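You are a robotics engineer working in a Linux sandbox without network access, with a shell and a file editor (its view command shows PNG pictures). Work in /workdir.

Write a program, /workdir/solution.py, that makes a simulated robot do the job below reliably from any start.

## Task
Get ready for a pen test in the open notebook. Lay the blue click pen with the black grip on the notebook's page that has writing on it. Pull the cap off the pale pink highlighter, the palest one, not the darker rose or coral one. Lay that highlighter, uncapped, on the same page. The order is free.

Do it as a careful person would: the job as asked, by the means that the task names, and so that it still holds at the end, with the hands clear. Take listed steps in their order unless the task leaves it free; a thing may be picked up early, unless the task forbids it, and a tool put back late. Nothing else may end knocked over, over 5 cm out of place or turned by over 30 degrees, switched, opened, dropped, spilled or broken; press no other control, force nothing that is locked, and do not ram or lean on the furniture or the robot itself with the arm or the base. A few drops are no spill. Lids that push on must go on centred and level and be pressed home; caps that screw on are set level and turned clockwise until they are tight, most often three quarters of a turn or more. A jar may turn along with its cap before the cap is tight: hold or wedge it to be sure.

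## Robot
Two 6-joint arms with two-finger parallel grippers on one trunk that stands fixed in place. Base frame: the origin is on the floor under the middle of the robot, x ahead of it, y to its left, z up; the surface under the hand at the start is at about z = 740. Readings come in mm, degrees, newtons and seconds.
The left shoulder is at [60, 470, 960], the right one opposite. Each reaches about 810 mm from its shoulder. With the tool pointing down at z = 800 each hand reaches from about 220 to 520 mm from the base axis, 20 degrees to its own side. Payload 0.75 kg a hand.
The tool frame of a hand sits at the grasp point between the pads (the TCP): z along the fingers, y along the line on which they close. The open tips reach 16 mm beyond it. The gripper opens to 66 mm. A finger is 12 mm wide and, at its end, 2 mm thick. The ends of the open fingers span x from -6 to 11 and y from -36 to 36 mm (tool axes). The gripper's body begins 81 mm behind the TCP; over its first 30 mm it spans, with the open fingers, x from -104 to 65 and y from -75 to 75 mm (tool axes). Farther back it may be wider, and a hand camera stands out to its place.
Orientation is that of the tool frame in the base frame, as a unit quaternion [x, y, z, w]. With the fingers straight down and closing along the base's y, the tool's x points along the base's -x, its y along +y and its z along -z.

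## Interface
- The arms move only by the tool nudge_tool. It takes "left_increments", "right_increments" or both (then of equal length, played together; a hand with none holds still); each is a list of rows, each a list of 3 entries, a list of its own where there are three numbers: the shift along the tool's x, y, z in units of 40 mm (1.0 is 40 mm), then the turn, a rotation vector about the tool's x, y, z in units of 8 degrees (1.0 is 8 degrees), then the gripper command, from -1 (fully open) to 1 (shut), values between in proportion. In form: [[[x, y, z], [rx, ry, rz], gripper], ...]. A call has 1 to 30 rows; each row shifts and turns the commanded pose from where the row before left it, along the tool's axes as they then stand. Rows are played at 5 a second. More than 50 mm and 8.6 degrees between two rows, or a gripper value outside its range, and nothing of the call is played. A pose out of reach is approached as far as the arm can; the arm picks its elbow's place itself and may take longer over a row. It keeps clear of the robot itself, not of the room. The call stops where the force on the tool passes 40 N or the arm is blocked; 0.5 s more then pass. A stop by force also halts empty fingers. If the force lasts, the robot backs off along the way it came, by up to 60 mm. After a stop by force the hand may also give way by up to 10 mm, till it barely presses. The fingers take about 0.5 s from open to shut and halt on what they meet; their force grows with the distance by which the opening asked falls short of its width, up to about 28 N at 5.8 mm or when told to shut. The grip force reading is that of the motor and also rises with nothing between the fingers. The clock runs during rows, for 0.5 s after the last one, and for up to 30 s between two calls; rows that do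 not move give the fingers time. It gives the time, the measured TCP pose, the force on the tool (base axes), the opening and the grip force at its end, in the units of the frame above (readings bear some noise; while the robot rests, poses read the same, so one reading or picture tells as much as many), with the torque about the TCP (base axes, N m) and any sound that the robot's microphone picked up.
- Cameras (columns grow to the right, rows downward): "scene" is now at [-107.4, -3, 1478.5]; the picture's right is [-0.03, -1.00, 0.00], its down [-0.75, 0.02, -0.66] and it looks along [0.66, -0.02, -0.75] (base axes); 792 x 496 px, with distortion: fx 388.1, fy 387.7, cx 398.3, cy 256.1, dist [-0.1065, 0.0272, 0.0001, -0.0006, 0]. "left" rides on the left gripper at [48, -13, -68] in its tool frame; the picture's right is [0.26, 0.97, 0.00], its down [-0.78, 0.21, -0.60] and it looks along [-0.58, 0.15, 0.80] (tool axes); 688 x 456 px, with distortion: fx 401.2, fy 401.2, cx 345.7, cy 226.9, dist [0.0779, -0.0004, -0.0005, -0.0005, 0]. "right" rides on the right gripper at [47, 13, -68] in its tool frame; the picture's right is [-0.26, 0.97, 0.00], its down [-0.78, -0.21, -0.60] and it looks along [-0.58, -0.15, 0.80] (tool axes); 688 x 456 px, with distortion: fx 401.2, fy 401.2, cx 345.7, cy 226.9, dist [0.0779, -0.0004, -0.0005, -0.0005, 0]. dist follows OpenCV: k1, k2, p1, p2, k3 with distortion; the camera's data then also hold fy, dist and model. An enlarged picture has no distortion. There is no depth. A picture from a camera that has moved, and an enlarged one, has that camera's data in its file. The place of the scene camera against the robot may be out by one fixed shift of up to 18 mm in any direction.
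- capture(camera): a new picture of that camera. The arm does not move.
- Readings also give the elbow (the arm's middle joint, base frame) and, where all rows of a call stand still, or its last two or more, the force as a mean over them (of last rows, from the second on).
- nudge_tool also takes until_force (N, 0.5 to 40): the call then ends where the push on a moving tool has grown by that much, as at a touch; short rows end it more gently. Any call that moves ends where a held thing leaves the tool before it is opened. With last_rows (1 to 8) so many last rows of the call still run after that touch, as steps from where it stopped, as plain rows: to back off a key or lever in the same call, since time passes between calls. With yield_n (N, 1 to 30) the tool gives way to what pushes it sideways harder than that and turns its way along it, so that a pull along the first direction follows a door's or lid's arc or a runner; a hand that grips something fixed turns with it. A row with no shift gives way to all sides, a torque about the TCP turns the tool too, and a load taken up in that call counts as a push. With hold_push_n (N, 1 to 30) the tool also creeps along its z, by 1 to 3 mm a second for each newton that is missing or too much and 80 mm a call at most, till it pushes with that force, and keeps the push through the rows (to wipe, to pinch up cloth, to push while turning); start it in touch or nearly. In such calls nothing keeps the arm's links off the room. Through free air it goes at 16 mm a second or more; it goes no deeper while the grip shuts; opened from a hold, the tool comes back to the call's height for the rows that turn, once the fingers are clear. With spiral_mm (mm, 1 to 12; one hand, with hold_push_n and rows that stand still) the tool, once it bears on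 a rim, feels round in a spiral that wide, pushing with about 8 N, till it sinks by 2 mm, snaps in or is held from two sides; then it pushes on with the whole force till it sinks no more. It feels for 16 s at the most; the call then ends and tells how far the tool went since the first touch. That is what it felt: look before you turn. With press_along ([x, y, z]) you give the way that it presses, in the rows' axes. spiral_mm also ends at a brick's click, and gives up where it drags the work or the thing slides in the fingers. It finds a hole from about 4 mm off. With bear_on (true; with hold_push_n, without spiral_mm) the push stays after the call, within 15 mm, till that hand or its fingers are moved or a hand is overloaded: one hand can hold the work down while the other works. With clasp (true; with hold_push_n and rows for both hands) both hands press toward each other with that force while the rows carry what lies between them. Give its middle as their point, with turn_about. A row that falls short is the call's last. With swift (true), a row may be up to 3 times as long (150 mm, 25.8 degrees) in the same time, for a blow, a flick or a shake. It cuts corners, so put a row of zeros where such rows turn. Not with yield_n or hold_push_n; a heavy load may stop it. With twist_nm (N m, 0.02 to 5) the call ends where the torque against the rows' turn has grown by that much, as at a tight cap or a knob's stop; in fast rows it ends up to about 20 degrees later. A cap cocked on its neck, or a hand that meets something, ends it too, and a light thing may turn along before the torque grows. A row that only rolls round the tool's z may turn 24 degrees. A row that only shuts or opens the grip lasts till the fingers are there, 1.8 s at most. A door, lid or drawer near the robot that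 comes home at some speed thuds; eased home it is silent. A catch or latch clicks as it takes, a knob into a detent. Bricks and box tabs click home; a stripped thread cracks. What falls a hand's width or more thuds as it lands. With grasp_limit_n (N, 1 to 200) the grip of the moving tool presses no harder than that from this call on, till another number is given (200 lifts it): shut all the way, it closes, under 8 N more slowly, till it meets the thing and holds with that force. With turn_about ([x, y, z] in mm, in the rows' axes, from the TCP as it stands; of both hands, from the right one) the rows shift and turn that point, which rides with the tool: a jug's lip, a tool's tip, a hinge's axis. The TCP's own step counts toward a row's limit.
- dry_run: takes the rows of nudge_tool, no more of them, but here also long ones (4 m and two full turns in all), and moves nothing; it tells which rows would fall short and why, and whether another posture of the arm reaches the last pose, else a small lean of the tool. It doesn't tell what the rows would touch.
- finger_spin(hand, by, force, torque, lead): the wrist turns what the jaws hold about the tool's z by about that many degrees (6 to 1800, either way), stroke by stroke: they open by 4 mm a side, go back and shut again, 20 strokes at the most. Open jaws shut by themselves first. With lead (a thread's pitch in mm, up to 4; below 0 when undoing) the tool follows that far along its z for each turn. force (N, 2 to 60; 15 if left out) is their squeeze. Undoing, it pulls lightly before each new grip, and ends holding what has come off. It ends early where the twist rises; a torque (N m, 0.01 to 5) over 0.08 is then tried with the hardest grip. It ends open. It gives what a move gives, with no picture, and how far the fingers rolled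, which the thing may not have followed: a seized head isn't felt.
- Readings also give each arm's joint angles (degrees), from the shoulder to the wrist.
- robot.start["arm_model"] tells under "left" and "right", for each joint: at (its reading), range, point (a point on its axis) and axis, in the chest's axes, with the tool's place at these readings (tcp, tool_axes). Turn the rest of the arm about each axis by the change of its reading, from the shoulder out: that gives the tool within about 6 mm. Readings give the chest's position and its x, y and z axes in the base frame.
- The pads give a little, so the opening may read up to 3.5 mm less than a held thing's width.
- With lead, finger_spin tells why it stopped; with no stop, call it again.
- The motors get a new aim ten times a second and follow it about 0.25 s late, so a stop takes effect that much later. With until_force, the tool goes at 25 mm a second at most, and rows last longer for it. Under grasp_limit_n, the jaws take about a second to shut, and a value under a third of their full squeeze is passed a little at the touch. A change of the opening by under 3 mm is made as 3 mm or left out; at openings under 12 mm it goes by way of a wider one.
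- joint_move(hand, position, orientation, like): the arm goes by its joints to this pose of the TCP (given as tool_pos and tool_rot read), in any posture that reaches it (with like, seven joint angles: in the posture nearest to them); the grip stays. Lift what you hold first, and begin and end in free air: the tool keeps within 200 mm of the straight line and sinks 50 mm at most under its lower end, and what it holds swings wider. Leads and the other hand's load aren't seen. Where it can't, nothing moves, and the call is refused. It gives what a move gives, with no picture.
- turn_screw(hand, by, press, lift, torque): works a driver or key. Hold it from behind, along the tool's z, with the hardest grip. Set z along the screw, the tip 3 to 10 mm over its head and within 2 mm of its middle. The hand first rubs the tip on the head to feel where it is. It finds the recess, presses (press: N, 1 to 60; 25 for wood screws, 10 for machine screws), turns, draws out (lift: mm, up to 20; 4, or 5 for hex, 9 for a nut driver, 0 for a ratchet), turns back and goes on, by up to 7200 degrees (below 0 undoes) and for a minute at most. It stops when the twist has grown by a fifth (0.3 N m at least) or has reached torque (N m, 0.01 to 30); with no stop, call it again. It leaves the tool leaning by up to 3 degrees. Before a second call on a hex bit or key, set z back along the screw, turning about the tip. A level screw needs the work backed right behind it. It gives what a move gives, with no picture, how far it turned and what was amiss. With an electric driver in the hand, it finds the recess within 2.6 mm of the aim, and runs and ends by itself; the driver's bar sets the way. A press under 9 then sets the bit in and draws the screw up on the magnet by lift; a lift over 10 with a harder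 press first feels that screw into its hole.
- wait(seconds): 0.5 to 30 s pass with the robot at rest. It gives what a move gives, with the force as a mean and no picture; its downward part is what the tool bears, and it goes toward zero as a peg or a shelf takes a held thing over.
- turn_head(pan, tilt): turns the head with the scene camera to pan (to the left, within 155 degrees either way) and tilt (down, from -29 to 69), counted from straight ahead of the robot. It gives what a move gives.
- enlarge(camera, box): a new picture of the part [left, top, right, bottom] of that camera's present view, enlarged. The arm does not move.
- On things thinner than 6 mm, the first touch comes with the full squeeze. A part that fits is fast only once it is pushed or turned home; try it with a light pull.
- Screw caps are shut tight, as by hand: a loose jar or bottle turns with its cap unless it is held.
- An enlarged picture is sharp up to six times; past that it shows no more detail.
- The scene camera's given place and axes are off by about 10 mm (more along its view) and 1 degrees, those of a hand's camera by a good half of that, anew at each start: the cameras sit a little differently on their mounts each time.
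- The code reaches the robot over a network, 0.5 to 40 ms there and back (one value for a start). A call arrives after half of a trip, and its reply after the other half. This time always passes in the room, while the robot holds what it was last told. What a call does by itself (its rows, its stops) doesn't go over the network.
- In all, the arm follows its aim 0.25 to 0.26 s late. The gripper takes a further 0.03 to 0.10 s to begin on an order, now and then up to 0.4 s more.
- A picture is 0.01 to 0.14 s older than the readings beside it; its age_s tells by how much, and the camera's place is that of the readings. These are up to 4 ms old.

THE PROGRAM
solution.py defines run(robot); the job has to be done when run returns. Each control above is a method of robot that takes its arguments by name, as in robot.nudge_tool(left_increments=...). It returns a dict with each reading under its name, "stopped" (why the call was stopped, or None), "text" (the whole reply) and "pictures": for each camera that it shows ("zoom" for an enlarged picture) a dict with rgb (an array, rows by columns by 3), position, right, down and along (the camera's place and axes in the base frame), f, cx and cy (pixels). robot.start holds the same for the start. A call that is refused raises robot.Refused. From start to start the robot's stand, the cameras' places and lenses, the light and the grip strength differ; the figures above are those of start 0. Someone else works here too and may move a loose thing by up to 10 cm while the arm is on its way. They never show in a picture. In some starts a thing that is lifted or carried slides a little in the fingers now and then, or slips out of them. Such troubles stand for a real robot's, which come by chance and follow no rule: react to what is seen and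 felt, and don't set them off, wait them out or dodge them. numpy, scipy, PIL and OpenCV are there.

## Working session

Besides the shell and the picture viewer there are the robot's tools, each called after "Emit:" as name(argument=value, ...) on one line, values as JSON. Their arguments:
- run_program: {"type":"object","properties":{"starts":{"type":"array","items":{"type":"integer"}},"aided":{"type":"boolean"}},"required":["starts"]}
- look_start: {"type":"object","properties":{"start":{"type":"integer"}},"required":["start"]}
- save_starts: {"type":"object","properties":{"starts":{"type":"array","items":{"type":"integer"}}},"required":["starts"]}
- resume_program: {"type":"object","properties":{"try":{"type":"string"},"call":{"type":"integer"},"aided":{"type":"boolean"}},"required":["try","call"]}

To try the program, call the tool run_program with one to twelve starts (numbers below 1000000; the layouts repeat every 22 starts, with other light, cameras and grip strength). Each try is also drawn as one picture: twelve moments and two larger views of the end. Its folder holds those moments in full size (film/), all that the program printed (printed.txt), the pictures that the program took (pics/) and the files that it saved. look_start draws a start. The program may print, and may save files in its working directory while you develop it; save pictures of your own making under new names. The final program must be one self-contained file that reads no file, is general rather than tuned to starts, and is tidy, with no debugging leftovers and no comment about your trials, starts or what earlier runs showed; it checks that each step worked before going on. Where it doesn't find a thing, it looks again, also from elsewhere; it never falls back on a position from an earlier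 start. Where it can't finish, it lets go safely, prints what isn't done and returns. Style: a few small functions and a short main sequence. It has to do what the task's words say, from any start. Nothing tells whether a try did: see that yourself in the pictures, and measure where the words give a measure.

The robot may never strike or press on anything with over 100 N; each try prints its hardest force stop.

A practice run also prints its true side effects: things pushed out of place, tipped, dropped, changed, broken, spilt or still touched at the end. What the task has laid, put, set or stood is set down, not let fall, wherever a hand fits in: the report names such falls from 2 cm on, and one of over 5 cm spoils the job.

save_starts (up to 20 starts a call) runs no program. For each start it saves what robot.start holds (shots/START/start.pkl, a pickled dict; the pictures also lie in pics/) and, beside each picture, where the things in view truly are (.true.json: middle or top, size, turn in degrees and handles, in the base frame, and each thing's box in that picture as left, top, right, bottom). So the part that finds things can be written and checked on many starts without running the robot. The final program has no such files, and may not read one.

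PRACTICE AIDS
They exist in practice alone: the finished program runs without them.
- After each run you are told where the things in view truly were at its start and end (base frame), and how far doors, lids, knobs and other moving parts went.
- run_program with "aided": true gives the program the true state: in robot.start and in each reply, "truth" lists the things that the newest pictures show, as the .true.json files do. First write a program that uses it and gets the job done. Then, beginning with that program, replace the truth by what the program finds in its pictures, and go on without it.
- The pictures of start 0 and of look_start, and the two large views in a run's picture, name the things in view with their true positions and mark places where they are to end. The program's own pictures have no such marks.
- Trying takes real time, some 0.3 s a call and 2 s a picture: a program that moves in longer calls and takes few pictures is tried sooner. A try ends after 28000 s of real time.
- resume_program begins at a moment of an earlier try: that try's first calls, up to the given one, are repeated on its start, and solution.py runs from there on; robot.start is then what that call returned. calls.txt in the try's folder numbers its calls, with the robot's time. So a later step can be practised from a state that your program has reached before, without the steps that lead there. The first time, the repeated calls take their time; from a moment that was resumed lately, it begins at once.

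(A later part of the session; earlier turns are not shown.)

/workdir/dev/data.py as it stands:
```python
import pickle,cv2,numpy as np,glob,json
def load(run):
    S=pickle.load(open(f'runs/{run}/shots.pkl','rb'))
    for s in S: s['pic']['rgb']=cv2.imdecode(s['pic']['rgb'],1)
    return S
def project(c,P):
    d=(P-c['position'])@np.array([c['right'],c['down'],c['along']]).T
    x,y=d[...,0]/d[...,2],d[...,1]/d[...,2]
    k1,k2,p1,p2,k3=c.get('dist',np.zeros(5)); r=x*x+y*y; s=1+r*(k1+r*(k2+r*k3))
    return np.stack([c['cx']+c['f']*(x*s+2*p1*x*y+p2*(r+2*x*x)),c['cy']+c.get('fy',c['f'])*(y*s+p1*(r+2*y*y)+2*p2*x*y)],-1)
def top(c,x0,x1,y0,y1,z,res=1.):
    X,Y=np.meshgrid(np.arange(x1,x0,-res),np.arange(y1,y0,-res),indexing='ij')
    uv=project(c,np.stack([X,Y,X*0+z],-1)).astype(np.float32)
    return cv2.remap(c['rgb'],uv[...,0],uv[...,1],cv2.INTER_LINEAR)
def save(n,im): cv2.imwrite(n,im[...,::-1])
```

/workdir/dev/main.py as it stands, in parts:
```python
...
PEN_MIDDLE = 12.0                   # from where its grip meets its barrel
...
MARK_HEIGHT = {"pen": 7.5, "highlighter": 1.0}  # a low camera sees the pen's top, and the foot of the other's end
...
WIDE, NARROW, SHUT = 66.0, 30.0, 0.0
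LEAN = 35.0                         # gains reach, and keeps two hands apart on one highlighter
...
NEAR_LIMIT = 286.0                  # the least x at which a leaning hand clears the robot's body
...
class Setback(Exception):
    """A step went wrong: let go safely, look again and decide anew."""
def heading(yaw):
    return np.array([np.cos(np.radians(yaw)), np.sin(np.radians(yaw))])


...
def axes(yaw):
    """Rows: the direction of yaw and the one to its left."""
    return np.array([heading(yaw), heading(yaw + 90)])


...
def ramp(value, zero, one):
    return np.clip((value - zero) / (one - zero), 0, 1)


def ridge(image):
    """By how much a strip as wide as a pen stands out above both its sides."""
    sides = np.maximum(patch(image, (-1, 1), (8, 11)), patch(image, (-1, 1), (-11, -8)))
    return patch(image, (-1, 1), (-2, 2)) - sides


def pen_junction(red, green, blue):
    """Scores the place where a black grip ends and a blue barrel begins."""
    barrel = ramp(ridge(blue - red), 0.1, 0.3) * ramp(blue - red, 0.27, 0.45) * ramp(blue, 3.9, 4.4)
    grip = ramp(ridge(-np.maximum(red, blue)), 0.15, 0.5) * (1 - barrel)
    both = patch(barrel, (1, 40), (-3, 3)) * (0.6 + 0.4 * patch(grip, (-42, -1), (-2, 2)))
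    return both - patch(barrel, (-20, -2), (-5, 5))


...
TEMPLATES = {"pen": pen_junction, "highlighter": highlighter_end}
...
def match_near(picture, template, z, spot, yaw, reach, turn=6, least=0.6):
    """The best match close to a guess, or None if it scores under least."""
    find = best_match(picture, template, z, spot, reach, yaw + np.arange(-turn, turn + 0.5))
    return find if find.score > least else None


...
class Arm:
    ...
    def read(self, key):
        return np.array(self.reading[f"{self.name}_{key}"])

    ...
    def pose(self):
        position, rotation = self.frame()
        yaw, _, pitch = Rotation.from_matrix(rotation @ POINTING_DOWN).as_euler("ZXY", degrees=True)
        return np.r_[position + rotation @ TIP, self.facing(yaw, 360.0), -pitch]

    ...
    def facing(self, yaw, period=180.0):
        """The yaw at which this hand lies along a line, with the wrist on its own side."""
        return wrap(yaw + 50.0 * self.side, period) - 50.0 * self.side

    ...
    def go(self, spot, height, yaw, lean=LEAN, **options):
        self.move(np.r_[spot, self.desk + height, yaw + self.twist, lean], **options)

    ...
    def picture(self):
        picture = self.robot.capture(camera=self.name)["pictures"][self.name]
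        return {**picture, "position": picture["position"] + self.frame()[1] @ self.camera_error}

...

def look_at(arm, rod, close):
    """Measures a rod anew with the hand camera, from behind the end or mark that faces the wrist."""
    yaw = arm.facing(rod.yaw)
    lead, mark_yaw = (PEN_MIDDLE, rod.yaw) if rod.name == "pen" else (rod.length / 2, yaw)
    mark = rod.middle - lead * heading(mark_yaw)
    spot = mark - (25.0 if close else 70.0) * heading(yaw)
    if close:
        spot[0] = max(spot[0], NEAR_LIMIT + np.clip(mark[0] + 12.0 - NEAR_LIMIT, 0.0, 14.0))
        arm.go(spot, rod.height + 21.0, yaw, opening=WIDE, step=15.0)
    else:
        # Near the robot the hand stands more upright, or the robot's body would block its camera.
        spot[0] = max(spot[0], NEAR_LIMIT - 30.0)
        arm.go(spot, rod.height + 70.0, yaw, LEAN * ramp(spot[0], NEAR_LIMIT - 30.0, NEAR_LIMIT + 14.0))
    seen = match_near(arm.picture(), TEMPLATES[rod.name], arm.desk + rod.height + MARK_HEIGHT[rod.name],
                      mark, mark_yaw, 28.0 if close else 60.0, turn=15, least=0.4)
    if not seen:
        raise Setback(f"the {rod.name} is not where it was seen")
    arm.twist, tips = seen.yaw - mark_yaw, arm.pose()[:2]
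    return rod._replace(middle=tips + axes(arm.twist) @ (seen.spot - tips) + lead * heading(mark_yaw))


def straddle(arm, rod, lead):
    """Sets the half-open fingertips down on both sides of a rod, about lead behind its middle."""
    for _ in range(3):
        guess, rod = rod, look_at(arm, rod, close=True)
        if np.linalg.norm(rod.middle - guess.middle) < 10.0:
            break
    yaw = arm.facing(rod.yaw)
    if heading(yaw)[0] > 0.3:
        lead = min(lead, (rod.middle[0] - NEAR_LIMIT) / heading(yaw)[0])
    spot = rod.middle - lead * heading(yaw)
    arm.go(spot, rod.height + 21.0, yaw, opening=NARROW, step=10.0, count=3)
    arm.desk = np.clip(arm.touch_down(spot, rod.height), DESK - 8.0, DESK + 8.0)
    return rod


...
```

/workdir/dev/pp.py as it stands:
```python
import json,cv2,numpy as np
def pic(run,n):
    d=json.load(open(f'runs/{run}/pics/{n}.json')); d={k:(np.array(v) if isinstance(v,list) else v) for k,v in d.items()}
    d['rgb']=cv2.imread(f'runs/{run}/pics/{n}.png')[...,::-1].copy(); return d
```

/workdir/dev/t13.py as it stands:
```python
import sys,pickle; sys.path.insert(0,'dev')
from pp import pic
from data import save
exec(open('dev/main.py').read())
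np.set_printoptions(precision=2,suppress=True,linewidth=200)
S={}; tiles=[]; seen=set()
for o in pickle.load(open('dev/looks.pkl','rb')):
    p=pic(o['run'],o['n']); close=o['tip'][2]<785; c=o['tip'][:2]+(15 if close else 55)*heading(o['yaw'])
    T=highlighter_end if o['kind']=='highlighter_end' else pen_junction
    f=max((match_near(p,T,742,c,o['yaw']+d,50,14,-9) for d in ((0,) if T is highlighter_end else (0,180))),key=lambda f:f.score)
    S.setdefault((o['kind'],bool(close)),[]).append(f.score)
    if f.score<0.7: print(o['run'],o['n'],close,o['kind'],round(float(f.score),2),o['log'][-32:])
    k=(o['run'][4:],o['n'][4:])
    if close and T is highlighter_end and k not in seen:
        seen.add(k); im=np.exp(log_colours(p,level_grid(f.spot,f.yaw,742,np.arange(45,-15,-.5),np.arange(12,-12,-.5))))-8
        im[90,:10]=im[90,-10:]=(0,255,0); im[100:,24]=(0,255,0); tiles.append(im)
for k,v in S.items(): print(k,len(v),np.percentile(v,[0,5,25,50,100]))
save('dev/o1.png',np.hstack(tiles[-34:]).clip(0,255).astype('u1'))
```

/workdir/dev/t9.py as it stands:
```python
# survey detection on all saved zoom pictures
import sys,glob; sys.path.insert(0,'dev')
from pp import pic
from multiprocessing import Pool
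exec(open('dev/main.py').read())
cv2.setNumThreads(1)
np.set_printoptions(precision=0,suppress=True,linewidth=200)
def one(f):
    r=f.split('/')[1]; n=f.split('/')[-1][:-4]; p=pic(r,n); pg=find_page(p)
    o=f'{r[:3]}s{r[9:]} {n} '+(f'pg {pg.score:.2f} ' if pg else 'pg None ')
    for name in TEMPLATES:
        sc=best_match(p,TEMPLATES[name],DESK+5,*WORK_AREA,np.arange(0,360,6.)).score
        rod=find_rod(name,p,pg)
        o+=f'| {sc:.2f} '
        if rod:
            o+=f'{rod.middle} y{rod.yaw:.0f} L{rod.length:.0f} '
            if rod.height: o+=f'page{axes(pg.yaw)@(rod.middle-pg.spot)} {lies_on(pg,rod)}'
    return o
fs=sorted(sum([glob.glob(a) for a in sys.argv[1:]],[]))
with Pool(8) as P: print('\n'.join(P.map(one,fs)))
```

View /workdir/dev/o1.png

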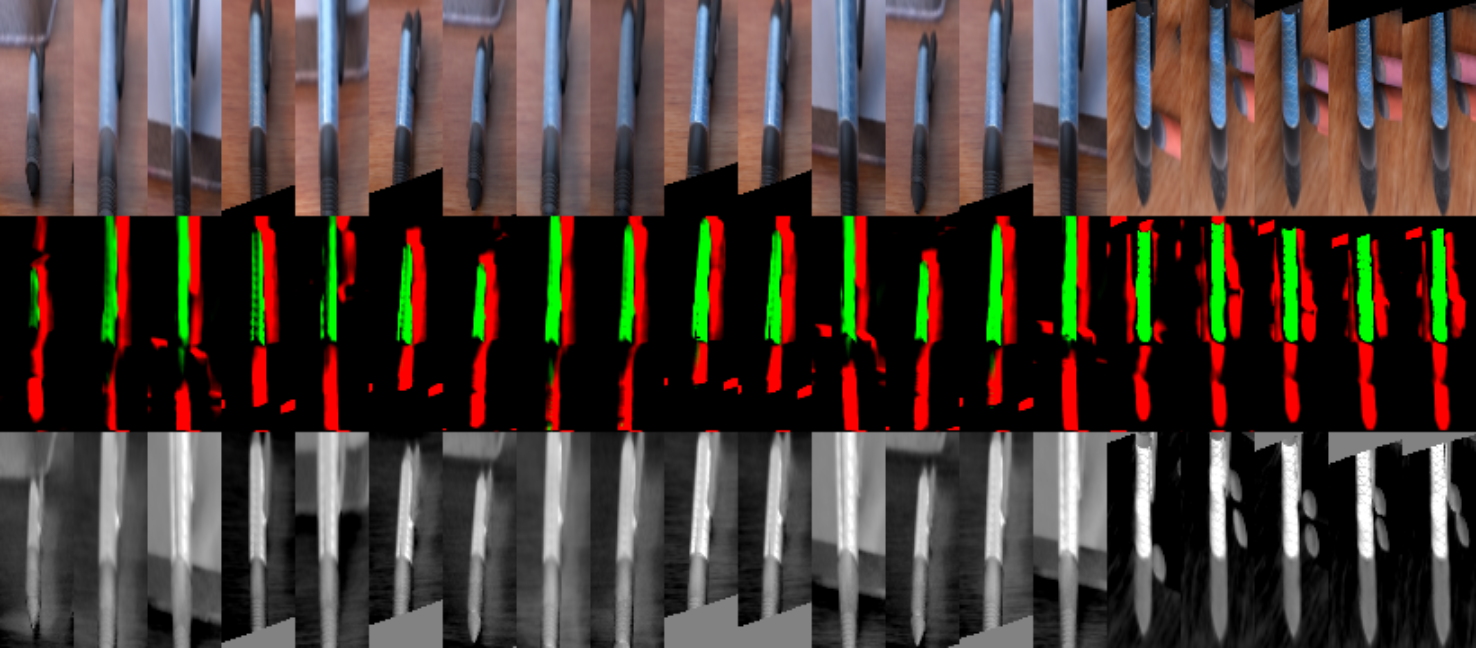

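```bash
cd /workdir && python3 - <<'E'
s=open('dev/main.py').read()
def rep(a,b,n=1):
    global s
    assert s.count(a)==n,(a,s.count(a))
    s=s.replace(a,b)
rep("barrel = ramp(ridge(blue - red), 0.1, 0.3) * ramp(blue - red, 0.27, 0.45) * ramp(blue, 3.9, 4.4)",
    "barrel = ramp(ridge(blue - red), 0.08, 0.22) * ramp(green - red, 0.03, 0.12) * ramp(blue, 4.3, 4.8)")
i=s.index('def look_at('); j=s.index('def straddle(')
s=s[:i]+'''def look_at(arm, rod, close):
    """Measures a rod anew with the hand camera, from behind the end or mark that faces the wrist."""
    yaw = arm.facing(rod.yaw)
    lead, mark_yaw = (PEN_MIDDLE, rod.yaw) if rod.name == "pen" else (rod.length / 2, yaw)
    mark = rod.middle - lead * heading(mark_yaw)
    back, height, reach = (25.0, 21.0, 28.0) if close else (70.0, 70.0, 60.0)
    spot = mark - back * heading(yaw)
    # Near the robot a low hand stays farther out and a high one more upright, or its body would block the camera.
    spot[0] = max(spot[0], NEAR_LIMIT + (np.clip(mark[0] + 12.0 - NEAR_LIMIT, 0.0, 14.0) if close else -30.0))
    lean = LEAN if close else LEAN * ramp(spot[0], NEAR_LIMIT - 30.0, NEAR_LIMIT + 14.0)
    for higher in (0.0, 25.0):
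        arm.go(spot, rod.height + height + higher, yaw, lean, opening=WIDE, step=15.0 if close else 30.0)
        z = arm.desk + rod.height + MARK_HEIGHT[rod.name]
        seen = match_near(arm.picture(), TEMPLATES[rod.name], z, mark, mark_yaw, reach, turn=15, least=0.45)
        if seen:
            arm.twist, tips = seen.yaw - mark_yaw, arm.pose()[:2]
            return rod._replace(middle=tips + axes(arm.twist) @ (seen.spot - tips) + lead * heading(mark_yaw))
    raise Setback(f"the {rod.name} is not where it was seen")


'''+s[j:]
open('dev/main.py','w').write(s)
E
python3 dev/t13.py | grep -v highlighter_end
cat > dev/t15.py <<'E'
# scores at the true places, and the best rival elsewhere, in the saved start pictures
import sys,pickle,json,glob; sys.path.insert(0,'dev')
from multiprocessing import Pool
exec(open('dev/main.py').read())
cv2.setNumThreads(1)
def one(s):
    p=pickle.load(open(f'shots/{s}/start.pkl','rb'))['pictures']['scene']
    p={k:(np.array(v) if isinstance(v,list) else v) for k,v in p.items()}
    d=json.load(open(sorted(glob.glob(f'shots/{s}/pics/*scene*.true.json'))[0])); items=d if isinstance(d,list) else d['things']
    T={t['name']:np.array(t['centre'][:2]) for t in items if 'centre' in t}
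    c=T.get('blue wave pen')
    if c is None: return f'{s}: hidden'
    a=match_near(p,pen_junction,745,c-[9,0],0,35,3,-9).score
    b=match_near(p,highlighter_end,745,c+[-35,99],0,35,3,-9).score
    r=max(match_near(p,highlighter_end,745,c+[x,90],y+6,45,6,-9).score for x,y in((155,0),(295,180)))
    h=max(match_near(p,pen_junction,745,c+[60,99],y,80,2,-9).score for y in(0,180))
    return f'{s}: pen {a:.2f}/{h:.2f} hl {b:.2f}/{r:.2f}'
with Pool(2) as P: print(' | '.join(P.map(one,range(40))))
E
python3 dev/t15.py
```

```text
012_start10 017_right True pen_junction 0.69 unction (0.76 [322.2   9.2] 1.0)
012_start10 019_right True pen_junction 0.65 unction (0.75 [325.7   9.2] 1.0)
012_start10 035_right True pen_junction 0.56 unction (0.69 [315.9   9.9] 0.0)
012_start8 029_right True pen_junction 0.69 unction (0.75 [328.    1.9] 4.0)
012_start8 048_right True pen_junction 0.53 junction (0.5 [321.4   3.2] 3.0)
014_start27 096_right True pen_junction 0.61 unction (0.52 [421.3 -11.4] 8.0)
014_start28 015_right False pen_junction 0.07 MATCH_NEAR pen_junction None
014_start28 063_right True pen_junction 0.55 MATCH_NEAR pen_junction None
('pen_junction', False) 34 [0.07 0.86 0.95 0.98 1.  ]
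('pen_junction', True) 44 [0.53 0.57 0.74 0.8  0.96]
0: pen 0.94/0.00 hl 0.93/0.06 | 1: pen 0.98/0.00 hl 0.96/0.24 | 2: pen 0.97/0.00 hl 0.96/0.05 | 3: pen 0.95/0.00 hl 0.96/0.07 | 4: pen 0.97/0.65 hl 0.96/0.15 | 5: pen 0.98/0.00 hl 0.96/0.28 | 6: pen 0.98/0.00 hl 0.97/0.25 | 7: pen 0.98/0.00 hl 0.95/0.18 | 8: pen 0.97/0.00 hl 0.94/0.13 | 9: pen 0.98/0.00 hl 0.97/0.16 | 10: pen 0.98/0.00 hl 0.96/0.45 | 11: pen 0.97/0.00 hl 0.96/0.33 | 12: pen 0.98/0.00 hl 0.97/0.13 | 13: pen 0.95/0.51 hl 0.94/0.04 | 14: pen 0.97/0.61 hl 0.95/0.10 | 15: pen 0.98/0.00 hl 0.96/0.43 | 16: pen 0.98/0.00 hl 0.96/0.22 | 17: pen 0.97/0.65 hl 0.95/0.52 | 18: pen 0.98/0.00 hl 0.97/0.15 | 19: pen 0.99/0.00 hl 0.98/0.18 | 20: pen 0.83/0.00 hl 0.97/-0.00 | 21: pen 0.98/0.00 hl 0.97/0.12 | 22: pen 0.97/0.00 hl 0.94/0.15 | 23: pen 0.97/0.00 hl 0.95/0.12 | 24: pen 0.97/0.00 hl 0.96/0.28 | 25: pen 0.98/0.00 hl 0.95/0.27 | 26: pen 0.99/0.00 hl 0.95/0.25 | 27: pen 0.96/0.00 hl 0.96/0.17 | 28: pen 0.96/0.22 hl 0.96/0.05 | 29: pen 0.99/0.00 hl 0.97/0.14 | 30: pen 0.98/0.65 hl 0.96/0.40 | 31: pen 0.99/0.00 hl 0.96/0.27 | 32: pen 0.97/0.00 hl 0.96/0.20 | 33: pen 0.97/0.00 hl 0.96/0.09 | 34: pen 0.98/0.00 hl 0.97/0.18 | 35: pen 0.98/0.00 hl 0.97/0.53 | 36: pen 0.98/0.64 hl 0.95/0.29 | 37: pen 0.96/0.37 hl 0.95/0.18 | 38: pen 0.94/0.00 hl 0.95/0.05 | 39: pen 0.98/0.00 hl 0.96/0.28
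```

```bash
cd /workdir && python3 dev/t9.py 'runs/011_start3/pics/178_zoom.png' 'runs/011_start9/pics/18[25]_zoom.png' 'runs/011_start9/pics/343_zoom.png' 'runs/011_start7/pics/165_zoom.png' 'runs/012_start14/pics/*zoom.png' 'runs/014_start26/pics/[23]*zoom.png' 'runs/014_start24/pics/*zoom.png'
```

```text
011s3 178_zoom pg 0.99 | 0.86 [580. -13.] y16 L138 page[-19.  24.] True| 0.83 [598. -53.] y-161 L125 page[ -8. -18.] True
011s7 165_zoom pg 0.96 | 0.94 [523. -88.] y15 L138 page[-11.  20.] True| 0.94 [ 534. -135.] y-163 L125 page[ -7. -28.] True
011s9 182_zoom pg 0.98 | 0.92 [534. -90.] y15 L138 page[-10.  11.] True| 0.89 [ 548. -125.] y-156 L125 page[ -1. -27.] True
011s9 185_zoom pg 0.91 | 0.92 [534. -95.] y15 L138 page[-10.  10.] True| 0.86 [ 548. -129.] y25 L125 page[ -1. -27.] True
011s9 343_zoom pg 0.98 | 0.90 [534. -90.] y15 L138 page[-10.  11.] True| 0.89 [ 548. -115.] y-155 L125 page[  1. -17.] True
012s14 012_zoom pg 0.99 | 0.99 [304.  21.] y-1 L138 | 0.98 [333. 119.] y0 L142 
012s14 067_zoom pg 0.98 | 0.95 [479.   3.] y9 L138 page[-23.  30.] True| 0.98 [334. 118.] y-0 L141 
012s14 218_zoom pg 0.98 | 0.93 [480.   6.] y10 L138 page[-23.  28.] True| 0.94 [480. -47.] y-173 L125 page[-30. -26.] True
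014s24 012_zoom pg 0.99 | 0.99 [337.   6.] y0 L138 | 0.98 [368. 108.] y0 L149 
014s24 022_zoom pg 0.99 | 0.99 [337.   7.] y-1 L138 | 0.98 [368. 108.] y-0 L149 
014s24 057_zoom pg 0.96 | 0.99 [399.  -5.] y2 L138 | 0.98 [368. 108.] y0 L149 
014s24 118_zoom pg 0.97 | 0.93 [529. -20.] y9 L138 page[-25.  23.] True| 0.98 [368. 108.] y0 L149 
014s24 157_zoom pg 0.97 | 0.93 [529. -20.] y9 L138 page[-25.  23.] True| 0.97 [377.  80.] y-31 L148 
014s24 289_zoom pg 0.97 | 0.93 [530. -20.] y9 L138 page[-24.  23.] True| 0.94 [537. -79.] y-178 L125 page[-26. -36.] True
014s26 221_zoom pg 0.96 | 0.77 [518. -80.] y3 L138 page[-15.  24.] True| 0.91 [ 448. -104.] y-152 L125 page[-87.  11.] False
014s26 230_zoom pg 0.96 | 0.77 [518. -80.] y3 L138 page[-15.  24.] True| 0.92 [ 448. -104.] y-152 L125 page[-87.  11.] False
014s26 305_zoom pg 0.99 | 0.93 [464.  59.] y263 L138 | 0.95 [ 513. -144.] y-167 L125 page[-30. -39.] True
014s26 314_zoom pg 0.99 | 0.93 [464.  59.] y263 L138 | 0.95 [ 513. -144.] y-167 L125 page[-30. -39.] True
014s26 372_zoom pg 0.99 | 0.96 [461.  57.] y246 L138 | 0.95 [ 513. -144.] y-167 L125 page[-30. -39.] True
```

```bash
cd /workdir && cat dev/main.py
```

```text
"""Lay the blue pen and the uncapped pale pink highlighter on the notebook's written page.

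Lengths are in mm and angles in degrees; a spot is an (x, y) in the base frame, a height is counted from the desk.
"""
from collections import Counter, namedtuple
from contextlib import suppress

import cv2
import numpy as np
from scipy.spatial.transform import Rotation

DESK = 740.0                        # z of the desk top, until a hand has felt it
PAGE_HEIGHT = 13.0
PAGE_HALF = np.array([106.0, 75.0])  # along and across the page
RADIUS = 5.0                        # of the pen and of the highlighter
PEN_LENGTH = 138.0
PEN_MIDDLE = 12.0                   # from where its grip meets its barrel
BARE_LENGTH = 125.0                 # of the highlighter without its cap
CAPPED_LENGTH = 142.0
END_GRIP = 20.0                     # how far from the highlighter's ends the hands hold it to pull
MARK_HEIGHT = {"pen": 7.5, "highlighter": 1.0}  # a low camera sees the pen's top, and the foot of the other's end
PLACES = {"pen": np.array([-22.0, 20.0]), "highlighter": np.array([-22.0, -26.0])}  # from the page's middle
WORK_AREA = np.array([440.0, 0.0]), 290.0  # centre and radius of what the hands can reach

TIP = np.array([7.0, 0.0, 16.0])    # the lowest corner of the leaning fingers, in the tool frame
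WIDE, NARROW, SHUT = 66.0, 30.0, 0.0
LEAN = 35.0                         # gains reach, and keeps two hands apart on one highlighter
CARRY = 44.0
NEAR_LIMIT = 286.0                  # the least x at which a leaning hand clears the robot's body
WRIST_REACH = 565.0
POINTING_DOWN = np.diag([-1.0, 1.0, -1.0])

Find = namedtuple("Find", "score spot yaw")
Rod = namedtuple("Rod", "name middle yaw length height")  # yaw points away from the writing end
Desk = namedtuple("Desk", "page pen highlighter clearing")


class Setback(Exception):
    """A step went wrong: let go safely, look again and decide anew."""


def heading(yaw):
    return np.array([np.cos(np.radians(yaw)), np.sin(np.radians(yaw))])


def bearing(offset):
    return np.degrees(np.arctan2(offset[1], offset[0]))


def axes(yaw):
    """Rows: the direction of yaw and the one to its left."""
    return np.array([heading(yaw), heading(yaw + 90)])


def wrap(angle, period=360.0):
    return (angle + period / 2) % period - period / 2


# ---------------------------------------------------------------- pictures

def project(picture, points):
    """Pixels at which a picture shows points of the base frame."""
    local = (points - picture["position"]) @ np.array([picture["right"], picture["down"], picture["along"]]).T
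    x, y = (np.clip(local[..., i] / np.maximum(local[..., 2], 1e-3), -1.6, 1.6) for i in (0, 1))
    k1, k2, p1, p2, k3 = picture.get("dist", np.zeros(5))
    r = x * x + y * y
    stretch = 1 + r * (k1 + r * (k2 + r * k3))
    u = x * stretch + 2 * p1 * x * y + p2 * (r + 2 * x * x)
    v = y * stretch + 2 * p2 * x * y + p1 * (r + 2 * y * y)
    return np.stack([picture["cx"] + picture["f"] * u, picture["cy"] + picture.get("fy", picture["f"]) * v], -1)


def log_colours(picture, points):
    """Logarithms of red, green and blue at a grid of points; what the picture doesn't show is black."""
    smooth = cv2.GaussianBlur(picture["rgb"].astype(np.float32), (0, 0), 0.8)
    return np.log(cv2.remap(smooth, project(picture, points).astype(np.float32), None, cv2.INTER_LINEAR) + 8)


def level_grid(spot, yaw, z, along, across):
    """A grid of points at z: one row for each step along yaw from spot, one column for each step to its left."""
    xy = spot + np.dstack(np.meshgrid(along, across, indexing="ij")) @ axes(yaw)
    return np.dstack([xy, np.full(xy.shape[:2], z)])


def patch(image, along, across):
    """For each pixel, the mean over a rectangle that is given relative to it."""
    mean = cv2.blur(image, (across[1] - across[0] + 1, along[1] - along[0] + 1), anchor=(0, 0))
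    return np.roll(mean, (-along[0], -across[0]), (0, 1))


def ramp(value, zero, one):
    return np.clip((value - zero) / (one - zero), 0, 1)


def ridge(image):
    """By how much a strip as wide as a pen stands out above both its sides."""
    sides = np.maximum(patch(image, (-1, 1), (8, 11)), patch(image, (-1, 1), (-11, -8)))
    return patch(image, (-1, 1), (-2, 2)) - sides


def pen_junction(red, green, blue):
    """Scores the place where a black grip ends and a blue barrel begins."""
    barrel = ramp(ridge(blue - red), 0.08, 0.22) * ramp(green - red, 0.03, 0.12) * ramp(blue, 4.3, 4.8)
    grip = ramp(ridge(-np.maximum(red, blue)), 0.15, 0.5) * (1 - barrel)
    both = patch(barrel, (1, 40), (-3, 3)) * (0.6 + 0.4 * patch(grip, (-42, -1), (-2, 2)))
    return both - patch(barrel, (-20, -2), (-5, 5))


def highlighter_end(red, green, blue):
    """Scores the end of a rod that is longer than a loose cap and pale pink: neither rose, nor coral, nor dark."""
    on_desk = ramp(ridge(blue - green), 0.02, 0.1) * ramp(blue - green, -0.25, -0.15)
    on_paper = ramp(ridge(red - green), 0.02, 0.07) * ramp(blue - red, -0.4, -0.25)
    strip = np.maximum(on_desk, on_paper) * ramp(red - green, -0.3, -0.15)
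    pale = ramp(patch(2 * red + blue - 3 * green, (15, 75), (-2, 2)), 0.85, 0.63)
    light = patch(ramp(blue, 4.4, 4.8), (25, 75), (-2, 2))
    both = patch(strip, (0, 24), (-3, 3)) * patch(strip, (45, 75), (-3, 3))
    return np.sqrt(np.maximum(both, 0)) * pale * light - patch(strip, (-15, -1), (-3, 3))


def written_page(red, green, blue):
    """Scores the middle of a page with ink on it: paper with three free edges and the facing page to its right."""
    paper = ramp(blue - red, -0.45, -0.25) * ramp(blue, 4.0, 4.4)
    ink = ramp(cv2.morphologyEx(green, cv2.MORPH_BLACKHAT, np.ones((7, 7))), 0.08, 0.2)
    edges = (patch(paper, (97, 105), (-60, 70)) - patch(paper, (107, 115), (-60, 70))
             + patch(paper, (-100, 100), (70, 78)) - patch(paper, (-100, 100), (80, 88))
             + patch(paper, (-104, -96), (-60, 70)) - patch(paper, (-142, -134), (-60, 70))) / 3
    written = ramp(patch(ink, (-92, 92), (-60, 62)), 0.0, 0.005)
    return patch(paper, (-100, 100), (-90, 70)) * (0.3 + 0.7 * edges) * written


def bare_desk(red, green, blue):
    """Scores the middle of a clearing for the highlighter and the two hands on it."""
    return patch(ramp(blue - red, -0.25, -0.4), (-100, 100), (-50, 50))


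TEMPLATES = {"pen": pen_junction, "highlighter": highlighter_end}


def best_match(picture, template, z, spot, reach, yaws):
    """Where within reach of spot, and at which of the yaws, a template fits the view from above best."""
    half = int(reach) + 140
    steps = np.arange(-half, half + 1.0)
    view = log_colours(picture, level_grid(spot, 0.0, z, steps, steps))
    distance = np.hypot(*np.meshgrid(steps, steps)) / reach
    penalty = np.where(distance > 1, np.inf, 0.02 * distance).astype(np.float32)
    finds = []
    for yaw in yaws:
        turn = cv2.getRotationMatrix2D((half, half), -yaw, 1.0)
        turned = cv2.warpAffine(view, turn, view.shape[:2], borderValue=np.log([8.0] * 3))
        score = template(*cv2.split(turned)) - penalty
        row, column = np.unravel_index(score.argmax(), score.shape)
        finds.append(Find(score[row, column], spot + steps[[row, column]] @ axes(yaw), yaw))
    return max(finds, key=lambda find: find.score)


def match_near(picture, template, z, spot, yaw, reach, turn=6, least=0.6):
    """The best match close to a guess, or None if it scores under least."""
    find = best_match(picture, template, z, spot, reach, yaw + np.arange(-turn, turn + 0.5))
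    return find if find.score > least else None


def over_page(page, spots, margin=0.0):
    return page is not None and (np.abs((spots - page.spot) @ axes(page.yaw).T) < PAGE_HALF - margin).all()


def find_page(picture):
    rough = best_match(picture, written_page, DESK + PAGE_HEIGHT, *WORK_AREA, np.arange(-72.0, 73.0, 6.0))
    return match_near(picture, written_page, DESK + PAGE_HEIGHT, rough.spot, rough.yaw, 12.0, least=0.7)


def find_rod(name, picture, page):
    """The pen or the highlighter, on the desk or on the page; None if the picture doesn't show it."""
    template = TEMPLATES[name]
    rough = best_match(picture, template, DESK + RADIUS, *WORK_AREA, np.arange(0.0, 360.0, 6.0))
    inner = rough.spot + (0.0 if name == "pen" else 60.0) * heading(rough.yaw)
    height = PAGE_HEIGHT if over_page(page, inner) else 0.0
    z = DESK + height + RADIUS
    first = match_near(picture, template, z, rough.spot, rough.yaw, 25.0, least=0.7 if name == "pen" else 0.6)
    if not first:
        return None
    if name == "pen":
        return Rod(name, first.spot + PEN_MIDDLE * heading(first.yaw), first.yaw, PEN_LENGTH, height)
    second = Find(0.0, first.spot + BARE_LENGTH * heading(first.yaw), first.yaw + 180)
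    if not height:  # on the page, the other end may merge with the pink writing
        second = match_near(picture, template, z, second.spot, second.yaw, 35.0)
    if not second:
        return None
    # A darker band is printed round the barrel near its rear end.
    nib, rear = sorted((first, second), key=lambda end: -log_colours(
        picture, level_grid(end.spot, end.yaw, z, np.arange(28.0, 42.0), np.arange(-2.0, 3.0)))[..., 1].mean())
    span = rear.spot - nib.spot
    return Rod(name, nib.spot + span / 2, bearing(span), np.linalg.norm(span), height)


def camera_error(picture, position, rotation):
    """How far a hand camera sits from its given place (tool axes), from where it sees the open fingertips."""
    corners = []
    for side in (-1, 1):
        x, y = np.meshgrid(np.arange(-14, 24, 0.25), side * np.arange(14, 62, 0.25))
        points = np.dstack([x, y, np.full_like(x, TIP[2])])
        light = log_colours(picture, position + points @ rotation.T).max(2)
        dark = cv2.morphologyEx(np.uint8(light < np.percentile(light, 70) - 0.55), cv2.MORPH_OPEN, np.ones((3, 3)))
        labels = cv2.connectedComponents(dark)[1]
        finger = labels == np.bincount(labels[x < 0], dark[x < 0]).argmax()
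        corners.append(points.reshape(-1, 3)[np.where(finger, x - 0.8 * side * y, -np.inf).argmax()])
    given = rotation.T @ (picture["position"] - position)
    scale = (corners[1][1] - corners[0][1]) / WIDE
    error = TIP - (np.mean(corners, 0) - given) / scale - given
    return error if abs(corners[1][0] - corners[0][0]) < 4 and np.linalg.norm(error) < 22 else None


# ---------------------------------------------------------------- the robot

class Arm:
    """One arm. A pose is [x, y, z, yaw, lean] of the fingertips, which lean forward along yaw."""

    def __init__(self, robot, name):
        self.robot, self.name = robot, name
        self.side = 1 if name == "left" else -1
        self.shoulder = np.array([60.0, 470.0 * self.side])
        self.reading = robot.start
        self.take_bearings()
        self.opening = WIDE
        self.desk = DESK
        self.twist = 0.0  # by how much the hand's yaw reads more than it is
        self.camera_error = np.zeros(3)

    def read(self, key):
        return np.array(self.reading[f"{self.name}_{key}"])

    def frame(self):
        return self.read("tool_pos"), Rotation.from_quat(self.read("tool_rot")).as_matrix()

    def pose(self):
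        position, rotation = self.frame()
        yaw, _, pitch = Rotation.from_matrix(rotation @ POINTING_DOWN).as_euler("ZXY", degrees=True)
        return np.r_[position + rotation @ TIP, self.facing(yaw, 360.0), -pitch]

    def take_bearings(self):
        """Counts further moves from where the hand is read to be."""
        self.aim, self.command = self.pose(), self.frame()

    def push(self):
        return self.read("contact_force")[2]

    def facing(self, yaw, period=180.0):
        """The yaw at which this hand lies along a line, with the wrist on its own side."""
        return wrap(yaw + 50.0 * self.side, period) - 50.0 * self.side

    def reaches(self, spot, yaw):
        wrist = spot - 120.0 * heading(self.facing(yaw))
        return np.linalg.norm(wrist - self.shoulder) < WRIST_REACH

    def holds(self):
        return self.opening == SHUT and 5.0 < self.read("grip_width") < 15.0

    def frame_for(self, pose):
        """The tool frame of a pose; it leans less where the hand would come into line with the forearm."""
        out = pose[:2] - self.shoulder
        lean = min(pose[4], np.linalg.norm(out) / 13.0 - 8.5 + (wrap(pose[3] - bearing(out)) / 10.0) ** 2)
        rotation = Rotation.from_euler("ZY", [pose[3], -lean], degrees=True).as_matrix() @ POINTING_DOWN
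        return pose[:3] - rotation @ TIP, rotation

    def rows_to(self, goal, opening, count):
        """Rows for nudge_tool; the goal becomes the new aim."""
        frames = [self.command] + [self.frame_for(pose) for pose in np.linspace(self.aim, goal, count + 1)[1:]]
        grips = 1.0 - 2.0 * np.linspace(self.opening, opening, count + 1)[1:] / WIDE
        self.aim, self.command, self.opening = goal, frames[-1], opening
        return [[(r0.T @ (p1 - p0) / 40.0).tolist(),
                 (Rotation.from_matrix(r0.T @ r1).as_rotvec(degrees=True) / 8.0).tolist(), float(grip)]
                for (p0, r0), (p1, r1), grip in zip(frames, frames[1:], grips)]

    def note(self, reading):
        """Takes in the reply to a move; returns what kept the arm from finishing it, if anything."""
        self.reading = reading
        trouble = reading["stopped"] or ("out of reach" if "out of reach" in reading["text"] else None)
        if trouble:
            self.take_bearings()
        return trouble

    def move(self, goal, opening=None, step=30.0, count=1):
        opening = self.opening if opening is None else opening
        change, held = goal - self.aim, self.holds()
        count = int(min(30, np.ceil(max(count, np.linalg.norm(change[:3]) / step, np.hypot(*change[3:]) / 4.5))))
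        rows = self.rows_to(goal, opening, count)
        trouble = self.note(self.robot.nudge_tool(**{f"{self.name}_increments": rows}))
        if held and opening == SHUT and not self.holds():
            trouble = "it lost what it held"
        if trouble:
            raise Setback(f"{self.name} hand: {trouble}")

    def shift(self, x=0.0, y=0.0, z=0.0, **options):
        self.move(self.aim + [x, y, z, 0, 0], **options)

    def go(self, spot, height, yaw, lean=LEAN, **options):
        self.move(np.r_[spot, self.desk + height, yaw + self.twist, lean], **options)

    def touch_down(self, spot, height):
        """Lowers the fingertips at spot till they bear on something, and eases off; returns the desk's z as felt."""
        level, friction = self.desk + height, [7.0]
        for _ in range(3):
            if np.linalg.norm(spot - self.pose()[:2]) > 2.0:
                self.shift(*(spot - self.pose()[:2]))
        while True:
            before = self.pose()[2]
            self.shift(*(spot - self.pose()[:2]) * (0.5 if before > level + 7.0 else 0.0), -2.5)
            felt = self.pose()[2]
            if before - felt > 1.2:
                friction.append(self.push())
            elif self.push() > max(7.0, np.median(friction)) + 4.0:
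                break
            if self.aim[2] < level - 50.0:
                raise Setback(f"{self.name} hand: it felt nothing under the fingers")
        for _ in range(8):
            if self.push() > 4.0:
                self.shift(z=3.0)
        return felt - height

    def park(self):
        """Goes up and aside with open fingers, and ends sinking, so that joint friction is as in a descent."""
        for _ in range(3):
            with suppress(Setback):
                self.shift(z=max(0.0, self.desk + 100.0 - self.aim[2]), step=15.0)
                self.go([300.0, 290.0 * self.side], 150.0, 0.0, 0.0, opening=WIDE)
                self.shift(z=-25.0, step=15.0)
                return self.take_bearings()

    def recover(self):
        """Sets down what the hand holds, and parks."""
        with suppress(Setback):
            if self.holds():
                self.touch_down(self.pose()[:2], 0.0)
        with suppress(Setback):
            self.shift(opening=max(NARROW, self.opening), count=6)
        self.park()

    def picture(self):
        picture = self.robot.capture(camera=self.name)["pictures"][self.name]
        return {**picture, "position": picture["position"] + self.frame()[1] @ self.camera_error}

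    def calibrate_camera(self):
        """Finds the hand camera's true place, over another background if the fingertips don't show well."""
        for _ in range(4):
            error = camera_error(self.picture(), *self.frame())
            if error is not None:
                self.camera_error = error
                break
            with suppress(Setback):
                self.shift(-10.0, -40.0 * self.side)


class Job:
    """The robot's two arms and its head, and what has been learnt so far."""

    def __init__(self, robot):
        self.robot = robot
        self.arms = self.left, self.right = Arm(robot, "left"), Arm(robot, "right")
        self.head_error = np.zeros(2)  # of the scene camera against the right hand
        self.cap = "on"                # "unsure" once a pull has begun, "off" once it has been felt to work

    def views(self):
        """Pictures of the desk: from the head, ahead and to both sides, then from each hand."""
        for pan in (0, 20, -20):
            self.robot.turn_head(pan=pan, tilt=52)
            whole = self.robot.capture(camera="scene")["pictures"]["scene"]
            area = level_grid(470.0 * heading(pan), pan, DESK, [-280.0, 280.0], [-260.0, 260.0])
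            corners = np.clip(project(whole, area).reshape(-1, 2), 0, whole["rgb"].shape[1::-1])
            box = [int(value) for value in (*corners.min(0), *corners.max(0))]
            zoom = self.robot.enlarge(camera="scene", box=box)["pictures"]["zoom"]
            yield {**zoom, "position": zoom["position"] + np.r_[self.head_error, 0.0]}
        for arm in self.arms:
            with suppress(Setback):
                arm.go([280.0, 110.0 * arm.side], 200.0, 0.0, 0.0)
            picture = arm.picture()
            arm.park()
            yield picture

    def survey(self):
        page = pen = highlighter = clearing = None
        for picture in self.views():
            clearing = clearing or best_match(picture, bare_desk, DESK, np.array([340.0, -15.0]), 28.0, [-90.0])
            page = page or find_page(picture)
            pen = pen or find_rod("pen", picture, page)
            highlighter = highlighter or find_rod("highlighter", picture, page)
            if page and pen and highlighter:
                break
        return Desk(page, pen, highlighter, clearing.spot)


# ---------------------------------------------------------------- handling

def look_at(arm, rod, close):
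    """Measures a rod anew with the hand camera, from behind the end or mark that faces the wrist."""
    yaw = arm.facing(rod.yaw)
    lead, mark_yaw = (PEN_MIDDLE, rod.yaw) if rod.name == "pen" else (rod.length / 2, yaw)
    mark = rod.middle - lead * heading(mark_yaw)
    back, height, reach = (25.0, 21.0, 28.0) if close else (70.0, 70.0, 60.0)
    spot = mark - back * heading(yaw)
    # Near the robot a low hand stays farther out and a high one more upright, or its body would block the camera.
    spot[0] = max(spot[0], NEAR_LIMIT + (np.clip(mark[0] + 12.0 - NEAR_LIMIT, 0.0, 14.0) if close else -30.0))
    lean = LEAN if close else LEAN * ramp(spot[0], NEAR_LIMIT - 30.0, NEAR_LIMIT + 14.0)
    for higher in (0.0, 25.0):
        arm.go(spot, rod.height + height + higher, yaw, lean, opening=WIDE, step=15.0 if close else 30.0)
        z = arm.desk + rod.height + MARK_HEIGHT[rod.name]
        seen = match_near(arm.picture(), TEMPLATES[rod.name], z, mark, mark_yaw, reach, turn=15, least=0.45)
        if seen:
            arm.twist, tips = seen.yaw - mark_yaw, arm.pose()[:2]
            return rod._replace(middle=tips + axes(arm.twist) @ (seen.spot - tips) + lead * heading(mark_yaw))
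    raise Setback(f"the {rod.name} is not where it was seen")


def straddle(arm, rod, lead):
    """Sets the half-open fingertips down on both sides of a rod, about lead behind its middle."""
    for _ in range(3):
        guess, rod = rod, look_at(arm, rod, close=True)
        if np.linalg.norm(rod.middle - guess.middle) < 10.0:
            break
    yaw = arm.facing(rod.yaw)
    if heading(yaw)[0] > 0.3:
        lead = min(lead, (rod.middle[0] - NEAR_LIMIT) / heading(yaw)[0])
    spot = rod.middle - lead * heading(yaw)
    arm.go(spot, rod.height + 21.0, yaw, opening=NARROW, step=10.0, count=3)
    arm.desk = np.clip(arm.touch_down(spot, rod.height), DESK - 8.0, DESK + 8.0)
    return rod


def grip(arm, rod, lead):
    """Shuts the fingers on a rod, about lead behind its middle; returns the rod as measured and the true lead."""
    expected, rod = arm.desk, straddle(arm, rod, lead)
    if abs(arm.desk - expected) > 2.5:  # what the camera measured rests on the desk's height
        arm.shift(z=arm.desk + rod.height + CARRY - arm.aim[2], step=10.0)
        rod = straddle(arm, rod, lead)
    arm.shift(opening=SHUT, count=4)
    if not arm.holds():
        raise Setback(f"the {arm.name} hand missed the {rod.name}")
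    return rod, (rod.middle - arm.pose()[:2]) @ heading(arm.facing(rod.yaw))


def carry(arm, lead, middle, yaw, height):
    """Brings the held rod's middle to a spot and sets it down there, still holding it."""
    spot = middle - lead * heading(yaw)
    arm.shift(z=arm.desk + CARRY + 10.0 - arm.aim[2], step=10.0)
    arm.go(spot, CARRY, yaw, step=15.0)
    arm.go(spot, height + 23.0, yaw, step=10.0)
    arm.touch_down(spot, height)


def release(arm):
    """Lets go; the fingertips are first raised just clear, or they would drag the notebook as they open."""
    resting = arm.pose()[2]
    for _ in range(10):
        if arm.pose()[2] < resting + 0.8:
            arm.shift(z=2.5)
    arm.shift(opening=NARROW, count=6)
    arm.park()


def place_for(name, page):
    return page.spot + PLACES[name] @ axes(page.yaw)


def lay_on_page(right, name, lead, page):
    carry(right, lead, place_for(name, page), right.facing(page.yaw), PAGE_HEIGHT)
    release(right)


def bring_to_clearing(arm, desk, rod):
    """Lays a rod crosswise where both hands reach it."""
    _, lead = grip(arm, look_at(arm, rod, close=False), 0.0)
    carry(arm, lead, desk.clearing, arm.facing(90.0), 0.0)
    release(arm)


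def move_to_page(job, desk, rod):
    """Lays a rod on the page with the right hand, the only one that reaches it."""
    right = job.right
    if not right.reaches(rod.middle, rod.yaw):
        return bring_to_clearing(job.left, desk, rod)
    seen = look_at(right, rod, close=False)
    if np.linalg.norm(seen.middle - rod.middle) > 20.0:
        # Either the rod has been moved or the scene camera is off: a new survey tells which.
        right.park()
        desk = job.survey()
        rod = getattr(desk, rod.name)
        if not rod or not desk.page:
            raise Setback(f"the {seen.name} or the page has gone out of sight")
        seen = look_at(right, rod, close=False)
    seen, lead = grip(right, seen, 0.0)
    error = seen.middle - rod.middle
    job.head_error += error
    lay_on_page(right, rod.name, lead, desk.page._replace(spot=desk.page.spot + error))


def move_both(job, outward, upward, count):
    rows = {f"{arm.name}_increments": arm.rows_to(arm.aim + [0, outward * arm.side, upward, 0, 0], SHUT, count)
            for arm in job.arms}
    reading = job.robot.nudge_tool(**rows)
    for arm in job.arms:
        arm.note(reading)
    if not all(arm.holds() for arm in job.arms):
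        raise Setback("the highlighter slipped out of a hand")


def pull_apart(job):
    """Two hands that have parted by more than the cap's depth, and both still hold, have pulled it off."""
    def gap():
        return job.left.pose()[1] - job.right.pose()[1]

    job.cap = "unsure"
    move_both(job, 0.0, 20.0, 3)
    before = gap()
    for _ in range(8):
        move_both(job, 15.0, 0.0, 5)
        if gap() > before + 65.0:
            job.cap = "off"
            return
    raise Setback("the cap did not come off")


def uncap(job, desk, rod):
    """Turns the highlighter crosswise, pulls its cap off with both hands, and lays down cap and highlighter."""
    left, right = job.arms
    rod = rod._replace(length=CAPPED_LENGTH)
    wanted = CAPPED_LENGTH / 2 - END_GRIP
    if not left.reaches(rod.middle - wanted * heading(left.facing(rod.yaw)), rod.yaw):
        return bring_to_clearing(right, desk, rod)
    left_has_cap = abs(wrap(rod.yaw - left.facing(rod.yaw))) < 90.0
    rod, lead = grip(left, look_at(left, rod, close=False), wanted)
    carry(left, lead, desk.clearing, -90.0, 0.0)
    if lead < wanted - 7.0:
        return release(left)  # its end was too near the robot to be gripped; from here it can be
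    rod = rod._replace(middle=desk.clearing, yaw=-90.0, height=0.0)
    _, lead = grip(right, look_at(right, rod, close=False), wanted)
    pull_apart(job)
    left.touch_down(left.pose()[:2], 0.0)
    release(left)
    if left_has_cap:
        lay_on_page(right, rod.name, lead - (CAPPED_LENGTH - BARE_LENGTH) / 2, desk.page)
    else:
        right.touch_down(right.pose()[:2], 0.0)
        release(right)


# ---------------------------------------------------------------- the job

def spine(rod):
    """Spots along a rod, from end to end."""
    return rod.middle + np.linspace(-0.5, 0.5, 40)[:, None] * rod.length * heading(rod.yaw)


def distance(rod, other):
    return np.linalg.norm(spine(rod)[:, None] - spine(other), axis=2).min()


def lies_on(page, rod):
    """Whether a rod lies on the page from end to end, with its middle well inside and not far up it."""
    if not page or not rod:
        return False
    along, across = axes(page.yaw) @ (rod.middle - page.spot)
    return along < 25.0 and abs(across) < PAGE_HALF[1] - 25.0 and over_page(page, spine(rod), -8.0)


def open_steps(job, desk):
    """What a survey shows to be still undone, each with its action and the rod to do it to."""
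    page, pen, highlighter, _ = desk
    pen_laid, highlighter_laid = lies_on(page, pen), lies_on(page, highlighter)
    if pen_laid and highlighter_laid:
        highlighter_laid = distance(pen, highlighter) > RADIUS
    elif pen_laid:
        room = Rod("highlighter", place_for("highlighter", page), page.yaw, BARE_LENGTH, PAGE_HEIGHT)
        pen_laid = distance(pen, room) > 22.0
    looks_bare = highlighter and highlighter.length < (BARE_LENGTH + CAPPED_LENGTH) / 2
    steps = {}
    if not pen_laid:
        steps["lay the pen on the page"] = move_to_page, pen
    if job.cap == "on" or (job.cap == "unsure" and not looks_bare):
        steps["uncap the highlighter and lay it on the page"] = uncap, highlighter
    elif not highlighter_laid:
        steps["lay the highlighter on the page"] = move_to_page, highlighter
    return steps


def run(robot):
    job, tries = Job(robot), Counter()
    for arm in job.arms:
        arm.park()
        arm.calibrate_camera()
    while True:
        desk = job.survey()
        steps = open_steps(job, desk)
        step = next((name for name, (_, rod) in steps.items() if desk.page and rod and tries[name] < 6), None)
        if not step:
            break
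        tries[step] += 1
        action, rod = steps[step]
        try:
            action(job, desk, rod)
        except Setback as setback:
            print(f"{step}: {setback}")
            for arm in job.arms:
                arm.recover()
    print("Not done: " + "; ".join(steps) if steps else "Done.")
```

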